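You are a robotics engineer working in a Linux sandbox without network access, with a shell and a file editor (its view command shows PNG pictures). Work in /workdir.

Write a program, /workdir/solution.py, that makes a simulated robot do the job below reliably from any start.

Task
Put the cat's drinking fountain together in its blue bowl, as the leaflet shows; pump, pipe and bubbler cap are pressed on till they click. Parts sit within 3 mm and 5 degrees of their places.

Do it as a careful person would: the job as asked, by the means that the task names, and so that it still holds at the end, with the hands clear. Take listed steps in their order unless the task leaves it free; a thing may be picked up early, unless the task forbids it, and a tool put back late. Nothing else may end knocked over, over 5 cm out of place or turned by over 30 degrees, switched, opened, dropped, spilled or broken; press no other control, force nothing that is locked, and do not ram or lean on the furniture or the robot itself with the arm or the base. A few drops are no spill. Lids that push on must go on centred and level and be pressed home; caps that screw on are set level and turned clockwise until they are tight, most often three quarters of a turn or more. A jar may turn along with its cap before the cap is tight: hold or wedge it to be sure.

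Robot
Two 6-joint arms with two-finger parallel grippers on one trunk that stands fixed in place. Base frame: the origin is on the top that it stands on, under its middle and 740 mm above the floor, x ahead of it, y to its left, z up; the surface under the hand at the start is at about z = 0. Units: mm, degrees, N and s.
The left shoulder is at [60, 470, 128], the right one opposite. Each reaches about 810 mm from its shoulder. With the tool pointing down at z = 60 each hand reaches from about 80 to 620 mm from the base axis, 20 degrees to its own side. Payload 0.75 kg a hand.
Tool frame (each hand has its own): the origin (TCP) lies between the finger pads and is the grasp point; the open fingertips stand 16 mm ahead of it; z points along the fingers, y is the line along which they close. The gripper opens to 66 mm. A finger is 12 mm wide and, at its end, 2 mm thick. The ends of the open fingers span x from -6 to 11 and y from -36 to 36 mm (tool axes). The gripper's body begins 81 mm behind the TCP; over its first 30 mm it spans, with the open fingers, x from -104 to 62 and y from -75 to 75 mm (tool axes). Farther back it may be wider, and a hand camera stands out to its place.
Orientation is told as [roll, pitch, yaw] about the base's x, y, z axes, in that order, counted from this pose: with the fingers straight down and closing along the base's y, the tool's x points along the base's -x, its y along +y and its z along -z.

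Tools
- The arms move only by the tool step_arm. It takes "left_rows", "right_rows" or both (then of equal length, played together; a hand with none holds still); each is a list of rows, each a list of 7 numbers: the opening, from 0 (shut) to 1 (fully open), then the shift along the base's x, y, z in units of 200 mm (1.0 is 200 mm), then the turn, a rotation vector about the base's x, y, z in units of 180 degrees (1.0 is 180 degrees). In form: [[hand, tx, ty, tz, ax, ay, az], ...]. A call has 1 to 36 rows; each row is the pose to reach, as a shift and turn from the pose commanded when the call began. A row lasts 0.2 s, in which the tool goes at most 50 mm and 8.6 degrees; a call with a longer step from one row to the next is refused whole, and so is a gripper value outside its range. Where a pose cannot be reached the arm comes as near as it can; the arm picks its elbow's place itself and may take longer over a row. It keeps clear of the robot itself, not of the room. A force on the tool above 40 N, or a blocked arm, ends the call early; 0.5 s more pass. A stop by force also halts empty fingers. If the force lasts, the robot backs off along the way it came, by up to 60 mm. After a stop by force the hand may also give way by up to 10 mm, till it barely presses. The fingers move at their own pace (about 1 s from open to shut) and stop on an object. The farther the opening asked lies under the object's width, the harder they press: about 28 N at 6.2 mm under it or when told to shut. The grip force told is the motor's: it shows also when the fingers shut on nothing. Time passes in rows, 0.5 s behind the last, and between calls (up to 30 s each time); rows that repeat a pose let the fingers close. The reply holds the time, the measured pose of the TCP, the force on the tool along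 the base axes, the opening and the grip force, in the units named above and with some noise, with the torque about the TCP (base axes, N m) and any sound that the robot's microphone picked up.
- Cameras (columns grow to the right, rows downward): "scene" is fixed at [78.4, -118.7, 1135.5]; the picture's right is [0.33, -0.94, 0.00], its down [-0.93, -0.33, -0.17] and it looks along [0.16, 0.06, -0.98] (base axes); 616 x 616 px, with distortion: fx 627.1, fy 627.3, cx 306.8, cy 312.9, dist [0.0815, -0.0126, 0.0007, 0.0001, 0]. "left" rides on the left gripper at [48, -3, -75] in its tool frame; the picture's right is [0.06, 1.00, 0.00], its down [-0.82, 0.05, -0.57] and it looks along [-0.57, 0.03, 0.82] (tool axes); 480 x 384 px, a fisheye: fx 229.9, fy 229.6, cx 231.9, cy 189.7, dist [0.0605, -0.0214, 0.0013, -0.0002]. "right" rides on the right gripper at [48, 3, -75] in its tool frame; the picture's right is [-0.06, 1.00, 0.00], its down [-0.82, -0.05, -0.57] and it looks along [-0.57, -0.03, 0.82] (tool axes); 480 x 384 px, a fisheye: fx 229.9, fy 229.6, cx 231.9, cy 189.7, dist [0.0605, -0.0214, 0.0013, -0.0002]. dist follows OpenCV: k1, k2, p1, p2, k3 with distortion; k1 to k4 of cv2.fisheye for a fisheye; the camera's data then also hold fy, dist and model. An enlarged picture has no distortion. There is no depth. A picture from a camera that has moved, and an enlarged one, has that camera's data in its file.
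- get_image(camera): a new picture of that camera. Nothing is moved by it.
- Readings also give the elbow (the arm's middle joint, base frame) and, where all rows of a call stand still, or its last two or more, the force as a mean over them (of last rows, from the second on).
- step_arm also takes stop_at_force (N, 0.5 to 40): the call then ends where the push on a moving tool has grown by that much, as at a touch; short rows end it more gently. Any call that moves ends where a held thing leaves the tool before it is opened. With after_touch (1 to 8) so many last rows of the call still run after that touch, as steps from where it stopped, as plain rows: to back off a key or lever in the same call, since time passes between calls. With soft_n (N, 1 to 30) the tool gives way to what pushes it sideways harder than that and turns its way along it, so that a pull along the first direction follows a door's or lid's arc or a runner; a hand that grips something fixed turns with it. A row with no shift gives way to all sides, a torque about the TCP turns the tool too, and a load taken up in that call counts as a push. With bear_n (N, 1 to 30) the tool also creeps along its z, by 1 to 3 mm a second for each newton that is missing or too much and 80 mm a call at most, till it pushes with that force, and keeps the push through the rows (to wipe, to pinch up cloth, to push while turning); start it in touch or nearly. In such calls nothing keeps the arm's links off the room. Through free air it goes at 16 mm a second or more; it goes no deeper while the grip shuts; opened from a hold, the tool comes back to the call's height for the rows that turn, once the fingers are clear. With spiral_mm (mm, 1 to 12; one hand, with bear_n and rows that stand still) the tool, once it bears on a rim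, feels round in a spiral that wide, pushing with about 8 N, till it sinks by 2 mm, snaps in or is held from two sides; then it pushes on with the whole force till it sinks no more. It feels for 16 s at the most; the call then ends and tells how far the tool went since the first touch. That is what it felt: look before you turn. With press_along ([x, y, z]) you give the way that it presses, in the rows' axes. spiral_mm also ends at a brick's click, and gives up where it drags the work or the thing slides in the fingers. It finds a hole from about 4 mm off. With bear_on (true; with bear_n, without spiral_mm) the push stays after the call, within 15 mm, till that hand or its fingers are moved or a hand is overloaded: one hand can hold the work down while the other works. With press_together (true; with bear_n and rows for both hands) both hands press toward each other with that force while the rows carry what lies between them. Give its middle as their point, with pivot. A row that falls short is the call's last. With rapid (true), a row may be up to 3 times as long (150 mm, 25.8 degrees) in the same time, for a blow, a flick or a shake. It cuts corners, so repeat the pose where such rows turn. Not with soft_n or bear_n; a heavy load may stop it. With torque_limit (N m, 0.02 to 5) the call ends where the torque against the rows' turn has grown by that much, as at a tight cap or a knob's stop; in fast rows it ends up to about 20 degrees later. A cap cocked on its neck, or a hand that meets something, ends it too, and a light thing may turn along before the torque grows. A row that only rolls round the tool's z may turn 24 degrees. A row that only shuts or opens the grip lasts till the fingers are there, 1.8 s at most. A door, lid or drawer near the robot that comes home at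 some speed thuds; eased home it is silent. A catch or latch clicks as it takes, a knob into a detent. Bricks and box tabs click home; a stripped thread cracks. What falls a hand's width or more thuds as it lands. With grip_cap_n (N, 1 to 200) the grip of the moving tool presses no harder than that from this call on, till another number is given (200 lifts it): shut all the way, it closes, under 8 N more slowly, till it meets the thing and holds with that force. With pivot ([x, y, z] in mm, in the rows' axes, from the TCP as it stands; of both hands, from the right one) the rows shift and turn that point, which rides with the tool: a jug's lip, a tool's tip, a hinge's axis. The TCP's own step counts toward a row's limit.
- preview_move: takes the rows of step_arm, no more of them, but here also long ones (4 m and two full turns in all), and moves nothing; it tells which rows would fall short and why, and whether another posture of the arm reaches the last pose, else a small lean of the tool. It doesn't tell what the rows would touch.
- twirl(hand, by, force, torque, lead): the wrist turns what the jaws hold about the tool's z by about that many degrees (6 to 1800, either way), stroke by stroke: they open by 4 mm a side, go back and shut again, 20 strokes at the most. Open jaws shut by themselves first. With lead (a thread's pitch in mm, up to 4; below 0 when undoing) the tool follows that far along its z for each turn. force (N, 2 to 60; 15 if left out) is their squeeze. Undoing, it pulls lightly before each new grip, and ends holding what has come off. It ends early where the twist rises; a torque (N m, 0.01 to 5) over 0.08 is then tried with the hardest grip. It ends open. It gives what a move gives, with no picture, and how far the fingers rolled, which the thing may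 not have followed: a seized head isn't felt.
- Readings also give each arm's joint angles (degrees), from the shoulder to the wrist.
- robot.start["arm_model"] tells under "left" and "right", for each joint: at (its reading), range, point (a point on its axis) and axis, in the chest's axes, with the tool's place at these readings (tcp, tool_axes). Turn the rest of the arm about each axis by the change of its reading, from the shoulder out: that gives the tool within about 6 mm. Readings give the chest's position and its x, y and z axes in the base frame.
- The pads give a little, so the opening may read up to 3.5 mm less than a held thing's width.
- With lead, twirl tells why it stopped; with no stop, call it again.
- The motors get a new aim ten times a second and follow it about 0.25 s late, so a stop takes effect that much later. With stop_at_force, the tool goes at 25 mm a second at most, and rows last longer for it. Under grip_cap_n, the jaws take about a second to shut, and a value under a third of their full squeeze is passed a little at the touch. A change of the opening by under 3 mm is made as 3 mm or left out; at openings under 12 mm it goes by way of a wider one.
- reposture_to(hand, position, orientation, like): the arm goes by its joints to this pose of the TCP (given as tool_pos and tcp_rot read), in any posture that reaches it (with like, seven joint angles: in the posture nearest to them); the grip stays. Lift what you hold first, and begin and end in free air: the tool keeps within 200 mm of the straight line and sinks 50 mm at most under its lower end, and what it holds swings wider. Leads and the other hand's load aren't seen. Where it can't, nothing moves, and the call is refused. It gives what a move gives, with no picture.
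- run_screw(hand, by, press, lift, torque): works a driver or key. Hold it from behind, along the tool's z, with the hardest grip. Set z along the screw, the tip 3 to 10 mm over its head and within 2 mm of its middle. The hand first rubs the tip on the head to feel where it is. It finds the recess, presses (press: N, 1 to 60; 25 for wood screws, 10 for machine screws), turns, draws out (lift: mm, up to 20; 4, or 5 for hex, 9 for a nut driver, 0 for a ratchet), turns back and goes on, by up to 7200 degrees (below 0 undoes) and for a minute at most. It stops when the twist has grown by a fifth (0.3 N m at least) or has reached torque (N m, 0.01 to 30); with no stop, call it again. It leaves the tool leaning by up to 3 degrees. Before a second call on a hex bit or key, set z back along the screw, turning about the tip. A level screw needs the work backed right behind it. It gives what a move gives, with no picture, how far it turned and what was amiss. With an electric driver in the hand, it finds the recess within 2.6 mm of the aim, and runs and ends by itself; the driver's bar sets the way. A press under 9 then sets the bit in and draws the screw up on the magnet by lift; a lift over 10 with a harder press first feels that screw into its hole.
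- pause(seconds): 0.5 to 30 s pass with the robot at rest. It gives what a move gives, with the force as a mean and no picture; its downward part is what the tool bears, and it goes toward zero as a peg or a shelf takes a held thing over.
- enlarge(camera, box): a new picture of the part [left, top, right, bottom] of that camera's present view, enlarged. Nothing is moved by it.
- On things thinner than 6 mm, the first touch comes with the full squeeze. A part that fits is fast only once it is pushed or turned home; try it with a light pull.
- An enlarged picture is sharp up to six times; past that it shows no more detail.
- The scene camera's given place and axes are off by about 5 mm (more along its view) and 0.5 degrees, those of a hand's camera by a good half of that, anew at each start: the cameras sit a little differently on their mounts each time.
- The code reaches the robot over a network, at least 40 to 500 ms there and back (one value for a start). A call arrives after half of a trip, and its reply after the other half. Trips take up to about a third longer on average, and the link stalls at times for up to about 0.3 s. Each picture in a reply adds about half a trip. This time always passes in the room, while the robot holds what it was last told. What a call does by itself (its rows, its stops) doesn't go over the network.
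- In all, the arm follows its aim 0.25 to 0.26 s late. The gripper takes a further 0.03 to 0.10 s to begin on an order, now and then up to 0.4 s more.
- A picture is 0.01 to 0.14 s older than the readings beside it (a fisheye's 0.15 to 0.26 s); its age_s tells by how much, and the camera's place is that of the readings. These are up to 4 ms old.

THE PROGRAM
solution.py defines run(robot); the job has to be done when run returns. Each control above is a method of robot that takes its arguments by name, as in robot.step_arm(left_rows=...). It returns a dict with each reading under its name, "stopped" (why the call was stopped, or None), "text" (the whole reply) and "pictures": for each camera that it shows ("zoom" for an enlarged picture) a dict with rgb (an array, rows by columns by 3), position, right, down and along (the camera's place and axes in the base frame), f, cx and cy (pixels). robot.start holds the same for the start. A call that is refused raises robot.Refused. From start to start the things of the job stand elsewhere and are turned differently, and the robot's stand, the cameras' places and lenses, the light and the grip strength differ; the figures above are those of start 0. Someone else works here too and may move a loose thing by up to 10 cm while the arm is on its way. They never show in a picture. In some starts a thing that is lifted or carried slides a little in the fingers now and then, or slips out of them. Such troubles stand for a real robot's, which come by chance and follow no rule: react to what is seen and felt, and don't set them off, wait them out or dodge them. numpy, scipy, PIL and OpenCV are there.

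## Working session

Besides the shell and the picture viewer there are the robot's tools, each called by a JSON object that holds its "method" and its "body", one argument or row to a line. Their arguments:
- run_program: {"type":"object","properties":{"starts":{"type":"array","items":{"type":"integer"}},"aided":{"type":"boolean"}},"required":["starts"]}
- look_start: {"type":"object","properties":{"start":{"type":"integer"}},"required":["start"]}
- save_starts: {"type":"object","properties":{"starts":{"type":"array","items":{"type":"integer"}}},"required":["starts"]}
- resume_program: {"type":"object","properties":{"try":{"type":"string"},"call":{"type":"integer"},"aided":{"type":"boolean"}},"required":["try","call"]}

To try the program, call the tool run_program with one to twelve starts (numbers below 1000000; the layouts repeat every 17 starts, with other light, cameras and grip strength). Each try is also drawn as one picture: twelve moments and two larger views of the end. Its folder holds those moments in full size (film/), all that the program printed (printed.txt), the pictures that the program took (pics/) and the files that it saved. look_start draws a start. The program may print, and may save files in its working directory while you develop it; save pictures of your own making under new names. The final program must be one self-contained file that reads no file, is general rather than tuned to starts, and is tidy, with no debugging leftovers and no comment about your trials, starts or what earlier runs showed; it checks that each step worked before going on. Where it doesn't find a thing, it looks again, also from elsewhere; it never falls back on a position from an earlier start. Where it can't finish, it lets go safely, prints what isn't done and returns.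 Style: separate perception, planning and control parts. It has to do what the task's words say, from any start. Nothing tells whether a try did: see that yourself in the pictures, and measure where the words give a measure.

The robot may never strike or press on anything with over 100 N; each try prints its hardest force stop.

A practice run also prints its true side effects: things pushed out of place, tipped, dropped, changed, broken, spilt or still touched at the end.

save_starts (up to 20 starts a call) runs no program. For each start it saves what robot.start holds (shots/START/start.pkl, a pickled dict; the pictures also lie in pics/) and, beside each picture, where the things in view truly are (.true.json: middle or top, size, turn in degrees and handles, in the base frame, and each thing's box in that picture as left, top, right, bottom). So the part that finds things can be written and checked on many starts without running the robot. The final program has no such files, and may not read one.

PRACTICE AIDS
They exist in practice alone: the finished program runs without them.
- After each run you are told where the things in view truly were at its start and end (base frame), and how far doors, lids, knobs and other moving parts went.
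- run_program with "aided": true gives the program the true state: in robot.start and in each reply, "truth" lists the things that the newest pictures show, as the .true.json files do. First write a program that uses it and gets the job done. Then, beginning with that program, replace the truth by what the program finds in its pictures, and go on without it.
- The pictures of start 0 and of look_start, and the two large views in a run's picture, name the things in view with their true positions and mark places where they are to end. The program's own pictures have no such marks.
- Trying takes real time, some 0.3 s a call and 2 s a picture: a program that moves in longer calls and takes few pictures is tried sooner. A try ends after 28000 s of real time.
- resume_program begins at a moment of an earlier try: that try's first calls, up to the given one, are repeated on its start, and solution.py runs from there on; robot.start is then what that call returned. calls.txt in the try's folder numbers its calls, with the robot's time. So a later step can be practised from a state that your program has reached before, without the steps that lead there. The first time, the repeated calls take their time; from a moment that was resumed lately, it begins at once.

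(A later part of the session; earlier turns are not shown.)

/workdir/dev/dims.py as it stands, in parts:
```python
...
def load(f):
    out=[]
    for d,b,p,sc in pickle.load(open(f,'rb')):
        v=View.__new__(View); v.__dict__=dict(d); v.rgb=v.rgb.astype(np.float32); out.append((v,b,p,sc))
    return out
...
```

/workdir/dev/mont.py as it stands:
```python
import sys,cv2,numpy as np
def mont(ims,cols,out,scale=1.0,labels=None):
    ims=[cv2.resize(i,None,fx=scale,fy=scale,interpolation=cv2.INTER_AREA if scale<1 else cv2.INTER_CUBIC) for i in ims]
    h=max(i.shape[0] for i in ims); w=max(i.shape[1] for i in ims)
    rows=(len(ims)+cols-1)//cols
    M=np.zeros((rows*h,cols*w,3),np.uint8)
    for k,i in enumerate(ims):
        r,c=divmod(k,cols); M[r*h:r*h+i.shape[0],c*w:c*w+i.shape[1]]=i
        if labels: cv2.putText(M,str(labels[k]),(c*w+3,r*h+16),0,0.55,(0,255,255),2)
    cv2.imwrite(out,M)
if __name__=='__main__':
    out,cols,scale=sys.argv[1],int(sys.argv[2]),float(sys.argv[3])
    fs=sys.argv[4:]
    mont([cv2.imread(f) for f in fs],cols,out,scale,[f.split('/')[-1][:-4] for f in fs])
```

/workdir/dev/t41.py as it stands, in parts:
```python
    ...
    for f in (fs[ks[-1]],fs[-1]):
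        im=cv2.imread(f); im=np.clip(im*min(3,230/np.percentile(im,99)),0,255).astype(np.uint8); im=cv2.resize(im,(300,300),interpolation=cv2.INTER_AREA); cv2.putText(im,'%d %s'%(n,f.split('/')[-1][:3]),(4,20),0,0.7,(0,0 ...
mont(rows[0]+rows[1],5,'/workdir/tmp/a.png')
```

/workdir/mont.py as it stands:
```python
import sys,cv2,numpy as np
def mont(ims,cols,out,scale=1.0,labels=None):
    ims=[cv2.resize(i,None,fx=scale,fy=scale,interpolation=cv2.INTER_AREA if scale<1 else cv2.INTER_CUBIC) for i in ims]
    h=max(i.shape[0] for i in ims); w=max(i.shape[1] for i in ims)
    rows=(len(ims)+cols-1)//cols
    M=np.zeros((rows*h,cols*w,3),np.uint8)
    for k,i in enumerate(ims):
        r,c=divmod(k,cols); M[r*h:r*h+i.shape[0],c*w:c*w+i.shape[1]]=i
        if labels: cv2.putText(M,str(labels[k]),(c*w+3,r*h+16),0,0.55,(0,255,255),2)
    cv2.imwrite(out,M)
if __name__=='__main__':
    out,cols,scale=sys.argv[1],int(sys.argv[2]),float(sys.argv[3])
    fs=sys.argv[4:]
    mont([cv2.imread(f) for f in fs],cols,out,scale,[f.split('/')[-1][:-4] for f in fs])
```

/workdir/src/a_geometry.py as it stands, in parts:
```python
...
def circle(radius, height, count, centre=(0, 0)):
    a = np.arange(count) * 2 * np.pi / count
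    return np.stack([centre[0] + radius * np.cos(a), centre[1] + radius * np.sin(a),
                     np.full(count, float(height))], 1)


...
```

{"method": "run_program", "body": {
  "starts": [5000,5001,5002,5003,5004,5005,5006,5007,5008,5009]
}}

```text
start 5000: the program ran to its end; ended at 620 s after 408 calls; force stops 0; side effects: none; picture: runs/034_start5000/film.png
truly, at the start (base frame, mm): fountain bowl middle [369.0, 63.0, 40.0], turned -90.0 degrees; foam sleeve middle [99.0, -3.0, 13.0], turned 35.0 degrees; filter tray middle [350.0, 409.0, 12.0], turned 14.0 degrees; filter pod middle [158.0, -190.0, 9.0], turned 89.0 degrees; filter pod middle [235.0, 72.0, 9.0], turned 49.0 degrees; filter pod middle [459.0, -72.0, 9.0], turned 154.0 degrees; drinking dish middle [290.0, -381.0, 10.0], turned 159.0 degrees; seal ring middle [363.0, -72.0, 5.0], turned -180.0 degrees; spill cup middle [322.0, -175.0, 10.0], turned -167.0 degrees; water pump middle [193.0, -124.0, 24.0], turned -71.0 degrees; riser pipe middle [522.0, 288.0, 11.0], turned 48.0 degrees; bubbler cap middle [471.0, -360.0, 12.0], turned 138.0 degrees; leaflet middle [623.0, -2.0, 133.0], turned -87.0 degrees
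truly, at the end (base frame, mm): fountain bowl middle [369.0, 63.0, 40.0], turned -90.0 degrees; filter tray middle [369.0, 63.0, 62.0], turned -28.0 degrees; filter pod middle [345.0, 102.0, 62.0], turned 4.0 degrees; filter pod middle [417.0, 66.0, 62.0], turned 108.0 degrees; drinking dish middle [369.0, 64.0, 85.0], turned 101.0 degrees; seal ring middle [368.0, 63.0, 100.0], turned 160.0 degrees; spill cup middle [369.0, 64.0, 115.0], turned 167.0 degrees; riser pipe middle [369.0, 63.0, 87.0], turned -145.0 degrees; bubbler cap middle [369.0, 63.0, 134.0], turned -129.0 degrees
The fountain is put together.

start 5001: the program ran to its end; ended at 774 s after 421 calls; force stops 0; side effects: none; picture: runs/034_start5001/film.png
truly, at the start (base frame, mm): fountain bowl middle [309.0, 61.0, 40.0], turned -86.0 degrees; foam sleeve middle [408.0, 255.0, 13.0], turned 136.0 degrees; filter tray middle [311.0, 397.0, 12.0], turned -179.0 degrees; filter pod middle [297.0, 212.0, 9.0], turned -92.0 degrees; filter pod middle [295.0, -87.0, 9.0], turned 151.0 degrees; filter pod middle [387.0, -99.0, 9.0], turned 180.0 degrees; drinking dish middle [275.0, -265.0, 10.0], turned -80.0 degrees; seal ring middle [106.0, 16.0, 5.0], turned 10.0 degrees; spill cup middle [558.0, -161.0, 10.0], turned 104.0 degrees; water pump middle [186.0, 211.0, 24.0], turned 178.0 degrees; riser pipe middle [451.0, 89.0, 11.0], turned 87.0 degrees; bubbler cap middle [444.0, -242.0, 12.0], turned -163.0 degrees; leaflet middle [604.0, 174.0, 133.0], turned -95.0 degrees
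truly, at the end (base frame, mm): fountain bowl middle [309.0, 61.0, 40.0], turned -86.0 degrees; foam sleeve middle [309.0, 61.0, 27.0], turned 103.0 degrees; filter pod middle [263.0, 61.0, 62.0], turned -51.0 degrees; filter pod middle [333.0, 22.0, 62.0], turned -178.0 degrees; filter pod middle [332.0, 103.0, 62.0], turned -122.0 degrees; drinking dish middle [309.0, 61.0, 85.0], turned -4.0 degrees; seal ring middle [309.0, 61.0, 100.0], turned -78.0 degrees; spill cup middle [310.0, 61.0, 115.0], turned 135.0 degrees; water pump middle [309.0, 61.0, 32.0], turned 177.0 degrees; riser pipe middle [309.0, 61.0, 87.0], turned 166.0 degrees; bubbler cap middle [309.0, 61.0, 134.0], turned -133.0 degrees
Looking again: the pipe is not where it was.
Looking again: the dish left the fingers.
The fountain is put together.

start 5002: the program ran to its end; ended at 681 s after 424 calls; force stops 0; side effects: none; picture: runs/034_start5002/film.png
truly, at the start (base frame, mm): fountain bowl middle [305.0, 30.0, 40.0], turned -90.0 degrees; foam sleeve middle [378.0, 217.0, 13.0], turned -137.0 degrees; filter tray middle [247.0, 369.0, 12.0], turned -100.0 degrees; filter pod middle [260.0, -109.0, 9.0], turned 90.0 degrees; filter pod middle [134.0, 58.0, 9.0], turned 15.0 degrees; filter pod middle [369.0, -136.0, 9.0], turned -140.0 degrees; drinking dish middle [353.0, -378.0, 10.0], turned -105.0 degrees; seal ring middle [234.0, 183.0, 5.0], turned -105.0 degrees; spill cup middle [454.0, -180.0, 10.0], turned -70.0 degrees; water pump middle [151.0, 177.0, 24.0], turned -136.0 degrees; riser pipe middle [492.0, 419.0, 11.0], turned -69.0 degrees; bubbler cap middle [567.0, -205.0, 12.0], turned -39.0 degrees; leaflet middle [572.0, 100.0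, 133.0], turned -91.0 degrees
truly, at the end (base frame, mm): fountain bowl middle [305.0, 30.0, 40.0], turned -90.0 degrees; foam sleeve middle [305.0, 30.0, 27.0], turned -152.0 degrees; filter tray middle [306.0, 30.0, 62.0], turned -149.0 degrees; drinking dish middle [306.0, 31.0, 85.0], turned -64.0 degrees; seal ring middle [306.0, 30.0, 100.0], turned -100.0 degrees; spill cup middle [306.0, 30.0, 115.0], turned -42.0 degrees; water pump middle [305.0, 30.0, 32.0], turned -121.0 degrees; riser pipe middle [305.0, 30.0, 87.0], turned -121.0 degrees; bubbler cap middle [305.0, 30.0, 134.0], turned -16.0 degrees
Looking again: the pipe is not where it was.
Looking again: the dish left the fingers.
The fountain is put together.

start 5003: the program ran to its end; ended at 550 s after 399 calls; force stops 0; side effects: none; picture: runs/034_start5003/film.png
truly, at the start (base frame, mm): fountain bowl middle [315.0, 6.0, 40.0], turned -76.0 degrees; foam sleeve middle [414.0, 317.0, 13.0], turned -133.0 degrees; filter tray middle [245.0, 382.0, 12.0], turned 55.0 degrees; filter pod middle [112.0, -115.0, 9.0], turned 82.0 degrees; filter pod middle [163.0, 92.0, 9.0], turned -80.0 degrees; filter pod middle [218.0, 175.0, 9.0], turned 14.0 degrees; drinking dish middle [297.0, -399.0, 10.0], turned -90.0 degrees; seal ring middle [303.0, 167.0, 5.0], turned -44.0 degrees; spill cup middle [418.0, -201.0, 10.0], turned -28.0 degrees; water pump middle [162.0, -32.0, 24.0], turned 69.0 degrees; riser pipe middle [524.0, 334.0, 11.0], turned 90.0 degrees; bubbler cap middle [475.0, -336.0, 12.0], turned -126.0 degrees; leaflet middle [609.0, 45.0, 133.0], turned -90.0 degrees
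truly, at the end (base frame, mm): fountain bowl middle [315.0, 6.0, 40.0], turned -76.0 degrees; foam sleeve middle [315.0, 6.0, 27.0], turned -158.0 degrees; filter tray middle [315.0, 6.0, 62.0], turned 16.0 degrees; filter pod middle [348.0, 40.0, 62.0], turned -33.0 degrees; drinking dish middle [315.0, 6.0, 85.0], turned -60.0 degrees; seal ring middle [315.0, 6.0, 100.0], turned -63.0 degrees; spill cup middle [315.0, 5.0, 115.0], turned 5.0 degrees; riser pipe middle [315.0, 6.0, 87.0], turned -161.0 degrees; bubbler cap middle [315.0, 6.0, 134.0], turned -80.0 degrees
The fountain is put together.

start 5004: the program ran to its end; ended at 658 s after 410 calls; force stops 0; side effects: none; picture: runs/034_start5004/film.png
truly, at the start (base frame, mm): fountain bowl middle [344.0, 57.0, 40.0], turned -79.0 degrees; foam sleeve middle [284.0, 214.0, 13.0], turned -7.0 degrees; filter tray middle [233.0, 459.0, 12.0], turned -32.0 degrees; filter pod middle [182.0, 5.0, 9.0], turned 145.0 degrees; filter pod middle [149.0, -120.0, 9.0], turned 163.0 degrees; filter pod middle [397.0, -99.0, 9.0], turned -67.0 degrees; drinking dish middle [257.0, -345.0, 10.0], turned 138.0 degrees; seal ring middle [490.0, 354.0, 5.0], turned 27.0 degrees; spill cup middle [495.0, -263.0, 10.0], turned 30.0 degrees; water pump middle [95.0, 134.0, 24.0], turned -60.0 degrees; riser pipe middle [406.0, 368.0, 11.0], turned -110.0 degrees; bubbler cap middle [586.0, -241.0, 12.0], turned -73.0 degrees; leaflet middle [622.0, 20.0, 133.0], turned -88.0 degrees
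truly, at the end (base frame, mm): fountain bowl middle [344.0, 57.0, 40.0], turned -79.0 degrees; foam sleeve middle [344.0, 56.0, 27.0], turned -18.0 degrees; filter tray middle [344.0, 57.0, 62.0], turned 166.0 degrees; filter pod middle [379.0, 25.0, 62.0], turned -2.0 degrees; drinking dish middle [344.0, 57.0, 85.0], turned 122.0 degrees; seal ring middle [345.0, 56.0, 100.0], turned -117.0 degrees; spill cup middle [345.0, 57.0, 115.0], turned 44.0 degrees; riser pipe middle [344.0, 57.0, 87.0], turned -147.0 degrees; bubbler cap middle [344.0, 57.0, 134.0], turned -54.0 degrees
Looking again: the ring has caught and turned.
The fountain is put together.

start 5005: the program ran to its end; ended at 568 s after 395 calls; force stops 0; side effects: none; picture: runs/034_start5005/film.png
truly, at the start (base frame, mm): fountain bowl middle [305.0, 80.0, 40.0], turned -90.0 degrees; foam sleeve middle [147.0, 22.0, 13.0], turned -97.0 degrees; filter tray middle [347.0, 346.0, 12.0], turned -73.0 degrees; filter pod middle [380.0, -52.0, 9.0], turned -129.0 degrees; filter pod middle [183.0, -110.0, 9.0], turned 112.0 degrees; filter pod middle [485.0, -156.0, 9.0], turned 60.0 degrees; drinking dish middle [199.0, -285.0, 10.0], turned 29.0 degrees; seal ring middle [68.0, 269.0, 5.0], turned -150.0 degrees; spill cup middle [415.0, -294.0, 10.0], turned -27.0 degrees; water pump middle [580.0, 401.0, 24.0], turned -16.0 degrees; riser pipe middle [440.0, 99.0, 11.0], turned 93.0 degrees; bubbler cap middle [614.0, -168.0, 12.0], turned 116.0 degrees; leaflet middle [613.0, 112.0, 133.0], turned -84.0 degrees
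truly, at the end (base frame, mm): fountain bowl middle [305.0, 80.0, 40.0], turned -90.0 degrees; filter tray middle [305.0, 81.0, 62.0], turned -105.0 degrees; filter pod middle [260.0, 94.0, 62.0], turned 177.0 degrees; filter pod middle [339.0, 115.0, 62.0], turned 60.0 degrees; drinking dish middle [305.0, 81.0, 85.0], turned 1.0 degrees; seal ring middle [305.0, 79.0, 100.0], turned -106.0 degrees; spill cup middle [305.0, 81.0, 115.0], turned -27.0 degrees; water pump middle [305.0, 80.0, 32.0], turned -157.0 degrees; riser pipe middle [305.0, 80.0, 87.0], turned 12.0 degrees; bubbler cap middle [305.0, 80.0, 134.0], turned 146.0 degrees
Looking again: the pump is not where it was.
The fountain is put together.

start 5006: the program ran to its end; ended at 674 s after 432 calls; force stops 0; side effects: none; picture: runs/034_start5006/film.png
truly, at the start (base frame, mm): fountain bowl middle [337.0, -41.0, 40.0], turned -87.0 degrees; foam sleeve middle [322.0, 129.0, 13.0], turned -128.0 degrees; filter tray middle [299.0, 363.0, 12.0], turned -16.0 degrees; filter pod middle [182.0, -79.0, 9.0], turned 100.0 degrees; filter pod middle [164.0, -12.0, 9.0], turned 102.0 degrees; filter pod middle [275.0, -183.0, 9.0], turned 128.0 degrees; drinking dish middle [245.0, -364.0, 10.0], turned 122.0 degrees; seal ring middle [377.0, 224.0, 5.0], turned -21.0 degrees; spill cup middle [446.0, -188.0, 10.0], turned 22.0 degrees; water pump middle [219.0, 155.0, 24.0], turned 35.0 degrees; riser pipe middle [588.0, 251.0, 11.0], turned 84.0 degrees; bubbler cap middle [422.0, -392.0, 12.0], turned -34.0 degrees; leaflet middle [614.0, -40.0, 133.0], turned -92.0 degrees
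truly, at the end (base frame, mm): fountain bowl middle [337.0, -41.0, 40.0], turned -87.0 degrees; foam sleeve middle [337.0, -41.0, 27.0], turned -140.0 degrees; filter tray middle [337.0, -41.0, 62.0], turned -16.0 degrees; drinking dish middle [338.0, -41.0, 85.0], turned 157.0 degrees; seal ring middle [337.0, -42.0, 100.0], turned -72.0 degrees; spill cup middle [337.0, -42.0, 115.0], turned 51.0 degrees; water pump middle [337.0, -41.0, 32.0], turned 38.0 degrees; riser pipe middle [337.0, -41.0, 87.0], turned 76.0 degrees; bubbler cap middle [337.0, -41.0, 134.0], turned 11.0 degrees
Looking again: the pipe is not where it was.
Looking again: the dish left the fingers.
The fountain is put together.

start 5007: the program ran to its end; ended at 718 s after 404 calls; force stops 0; side effects: none; picture: runs/034_start5007/film.png
truly, at the start (base frame, mm): fountain bowl middle [305.0, 30.0, 40.0], turned -90.0 degrees; foam sleeve middle [100.0, 93.0, 13.0], turned -30.0 degrees; filter tray middle [172.0, 287.0, 12.0], turned -1.0 degrees; filter pod middle [87.0, -70.0, 9.0], turned 108.0 degrees; filter pod middle [160.0, -21.0, 9.0], turned 125.0 degrees; filter pod middle [303.0, 164.0, 9.0], turned -119.0 degrees; drinking dish middle [310.0, -187.0, 10.0], turned 88.0 degrees; seal ring middle [422.0, 183.0, 5.0], turned 85.0 degrees; spill cup middle [564.0, -243.0, 10.0], turned 49.0 degrees; water pump middle [381.0, 291.0, 24.0], turned 151.0 degrees; riser pipe middle [475.0, 391.0, 11.0], turned -30.0 degrees; bubbler cap middle [529.0, -346.0, 12.0], turned -114.0 degrees; leaflet middle [597.0, 64.0, 133.0], turned -100.0 degrees
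truly, at the end (base frame, mm): fountain bowl middle [305.0, 30.0, 40.0], turned -90.0 degrees; filter tray middle [306.0, 29.0, 62.0], turned 103.0 degrees; filter pod middle [274.0, 63.0, 62.0], turned -105.0 degrees; drinking dish middle [305.0, 29.0, 85.0], turned 71.0 degrees; seal ring middle [305.0, 30.0, 100.0], turned 63.0 degrees; spill cup middle [304.0, 29.0, 115.0], turned 90.0 degrees; water pump middle [305.0, 30.0, 32.0], turned 120.0 degrees; riser pipe middle [305.0, 30.0, 87.0], turned 29.0 degrees; bubbler cap middle [305.0, 30.0, 134.0], turned -57.0 degrees
The fountain is put together.

start 5008: the program ran to its end; ended at 633 s after 427 calls; force stops 0; side effects: none; picture: runs/034_start5008/film.png
truly, at the start (base frame, mm): fountain bowl middle [255.0, -20.0, 40.0], turned -90.0 degrees; foam sleeve middle [95.0, 78.0, 13.0], turned 167.0 degrees; filter tray middle [206.0, 298.0, 12.0], turned -115.0 degrees; filter pod middle [124.0, -183.0, 9.0], turned 42.0 degrees; filter pod middle [340.0, 131.0, 9.0], turned -2.0 degrees; filter pod middle [111.0, -57.0, 9.0], turned -154.0 degrees; drinking dish middle [226.0, -383.0, 10.0], turned 179.0 degrees; seal ring middle [382.0, -23.0, 5.0], turned 42.0 degrees; spill cup middle [395.0, -427.0, 10.0], turned 100.0 degrees; water pump middle [463.0, 351.0, 24.0], turned -50.0 degrees; riser pipe middle [219.0, 135.0, 11.0], turned 27.0 degrees; bubbler cap middle [238.0, -239.0, 12.0], turned 16.0 degrees; leaflet middle [543.0, 18.0, 133.0], turned -89.0 degrees
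truly, at the end (base frame, mm): fountain bowl middle [255.0, -20.0, 40.0], turned -90.0 degrees; foam sleeve middle [255.0, -21.0, 27.0], turned -162.0 degrees; filter tray middle [256.0, -20.0, 62.0], turned -93.0 degrees; filter pod middle [278.0, -61.0, 62.0], turned 68.0 degrees; filter pod middle [281.0, 19.0, 62.0], turned -62.0 degrees; filter pod middle [209.0, -18.0, 62.0], turned -172.0 degrees; drinking dish middle [255.0, -21.0, 85.0], turned -52.0 degrees; seal ring middle [255.0, -20.0, 100.0], turned -50.0 degrees; spill cup middle [254.0, -21.0, 115.0], turned 143.0 degrees; water pump middle [255.0, -20.0, 32.0], turned -155.0 degrees; riser pipe middle [255.0, -20.0, 87.0], turned -46.0 degrees; bubbler cap middle [255.0, -20.0, 134.0], turned 46.0 degrees
Looking again: the pipe is not where it was.
Looking again: the dish has turned in the fingers.
The fountain is put together.

start 5009: the program ran to its end; ended at 726 s after 445 calls; force stops 0; side effects: none; picture: runs/034_start5009/film.png
truly, at the start (base frame, mm): fountain bowl middle [248.0, 80.0, 40.0], turned -90.0 degrees; foam sleeve middle [52.0, 156.0, 13.0], turned 2.0 degrees; filter tray middle [313.0, 421.0, 12.0], turned -103.0 degrees; filter pod middle [100.0, 58.0, 9.0], turned -88.0 degrees; filter pod middle [267.0, -61.0, 9.0], turned -20.0 degrees; filter pod middle [529.0, -201.0, 9.0], turned -45.0 degrees; drinking dish middle [133.0, -230.0, 10.0], turned 134.0 degrees; seal ring middle [303.0, 247.0, 5.0], turned 124.0 degrees; spill cup middle [382.0, -175.0, 10.0], turned -82.0 degrees; water pump middle [185.0, 223.0, 24.0], turned 135.0 degrees; riser pipe middle [404.0, 101.0, 11.0], turned 105.0 degrees; bubbler cap middle [453.0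, -195.0, 12.0], turned 22.0 degrees; leaflet middle [553.0, 72.0, 133.0], turned -92.0 degrees
truly, at the end (base frame, mm): fountain bowl middle [248.0, 80.0, 40.0], turned -90.0 degrees; foam sleeve middle [249.0, 79.0, 27.0], turned 7.0 degrees; filter tray middle [248.0, 80.0, 62.0], turned -151.0 degrees; filter pod middle [226.0, 120.0, 62.0], turned 180.0 degrees; filter pod middle [224.0, 39.0, 62.0], turned -34.0 degrees; filter pod middle [296.0, 79.0, 62.0], turned -137.0 degrees; drinking dish middle [249.0, 79.0, 85.0], turned 72.0 degrees; seal ring middle [248.0, 80.0, 100.0], turned 104.0 degrees; spill cup middle [249.0, 80.0, 115.0], turned -52.0 degrees; water pump middle [248.0, 80.0, 32.0], turned 129.0 degrees; riser pipe middle [248.0, 80.0, 87.0], turned 41.0 degrees; bubbler cap middle [248.0, 80.0, 134.0], turned 95.0 degrees
Looking again: the sleeve left the fingers.
Looking again: the sleeve has caught and turned.
The fountain is put together.
```

```bash
cd /workdir/dev && cat > t43.py <<'EOF'
# the pipe: the first hover picture and the picture at the regrip, with where each camera looked
import sys,glob,json,cv2,numpy as np
from mont import mont
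ims=[]
for n,p in ((5001,(451,89)),(5002,(492,419)),(5006,(588,251)),(5008,(219,135))):
    d='/workdir/runs/034_start%d'%n
    fs=sorted(glob.glob(d+'/pics/*.png')); ks=[int(f.split('/')[-1].split('_')[0]) for f in fs]
    i=next(i for i,(f,k) in enumerate(zip(fs,ks)) if k>115 and 'zoom' not in f)
    for f in fs[i-2:i+4]:
        j=json.load(open(f[:-3]+'json')); im=cv2.imread(f)
        R=np.array([j['right'],j['down'],j['along']]); c=R@(np.array([*p,11])-j['position'])
        if 'zoom' in f and c[2]>0: cv2.circle(im,(int(j['cx']+j['f']*c[0]/c[2]),int(j['cy']+j['f']*c[1]/c[2])),14,(0,0,255),4)
        im=np.clip(im*min(3,230/np.percentile(im,99)),0,255).astype(np.uint8); im=cv2.resize(im,(170,170),interpolation=cv2.INTER_AREA); cv2.putText(im,'%d %s'%(n,f.split('/')[-1][:3]),(3,14),0,0.5,(255,0,0),2); ims.append(im)
mont(ims,6,'/workdir/tmp/b.png')
EOF
python t43.py; sed -i 's/(300,300)/(240,240)/' t41.py; python t41.py 034 2>/dev/null
```

```text
(no output)
```

View /workdir/tmp/b.png

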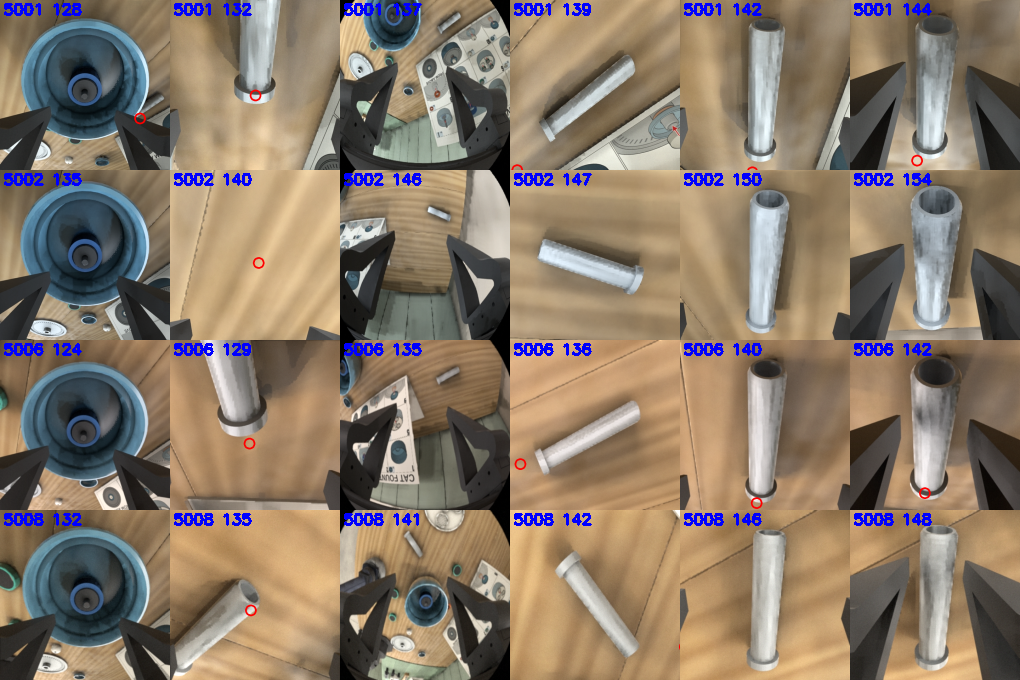

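View /workdir/tmp/a.png

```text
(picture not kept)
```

```bash
cd /workdir/dev && cat > t41.py <<'EOF'
import sys,glob,json,cv2,numpy as np,warnings
from mont import mont
warnings.simplefilter('ignore')
rows=[[],[],[]]
def areas(m): return np.r_[np.sort(cv2.connectedComponentsWithStats(m.astype(np.uint8))[2][1:,4])[::-1],0,0,0]
for d in sorted(glob.glob('/workdir/runs/%s*'%sys.argv[1])):
    n=int(d.split('start')[1]); fs=sorted(glob.glob(d+'/pics/*_zoom.png'))
    I=[np.log(cv2.GaussianBlur(cv2.imread(f),(0,0),1.5).astype(float)+10) for f in fs]
    K=[int(f.split('/')[-1].split('_')[0]) for f in fs]
    # the last close-up of a pod in the hand, and of the sleeve; the check follows a long run of moves
    def green(L):
        g=L[...,1]-0.5*(L[...,0]+L[...,2]); b=L[...,0]-L[...,2]; return ((g-np.median(g)>0.12)&(L[...,1]-L[...,2]>0.3)&(b<0.75)).mean()
    pod=max(i for i,L in enumerate(I) if green(L)>0.05 and 230<K[i]<345)
    slv=max(i for i,L in enumerate(I) if ((L[...,0]-L[...,1]>0.3)&(L[...,0]-L[...,2]>0.6)).mean()>0.15 and 80<K[i]<175)
    def check(i): return next(j for j in range(i+1,len(K)) if K[j]-K[j-1]>=7)
    for r,f in enumerate((fs[check(slv)],fs[check(pod)],fs[-1])):
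        im=cv2.imread(f); im=np.clip(im*min(3,230/np.percentile(im,99)),0,255).astype(np.uint8); im=cv2.resize(im,(200,200),interpolation=cv2.INTER_AREA); cv2.putText(im,'%d %s'%(n,f.split('/')[-1][:3]),(4,14),0,0.5,(0,0,255),2); rows[r].append(im)
mont(sum(rows,[]),5,'/workdir/tmp/c.png')
EOF
python t41.py 034
```

```text
(no output)
```

View /workdir/tmp/c.png

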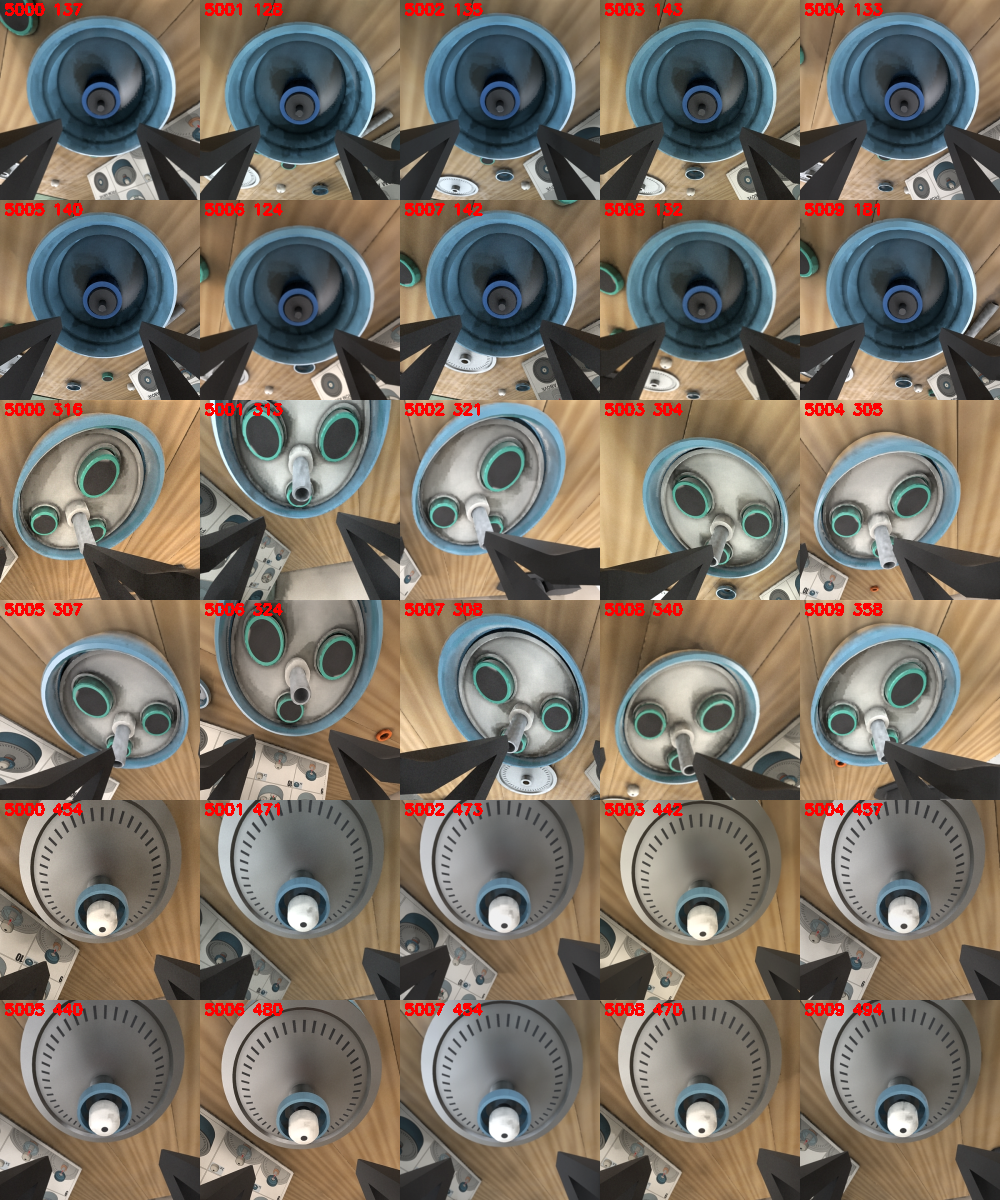

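```bash
cd /workdir && cmp solution.py runs/034_start5009/solution.py && echo identical; grep -nE "open\(|pickle|imread|imwrite|truth|trace|exec\(" solution.py; grep -n "^import\|^from" solution.py
```

```text
identical
2:import re
3:from collections import Counter
4:from itertools import islice, product
6:import cv2
7:import numpy as np
8:from scipy import ndimage
9:from scipy.linalg import block_diag
10:from scipy.spatial.transform import Rotation
```

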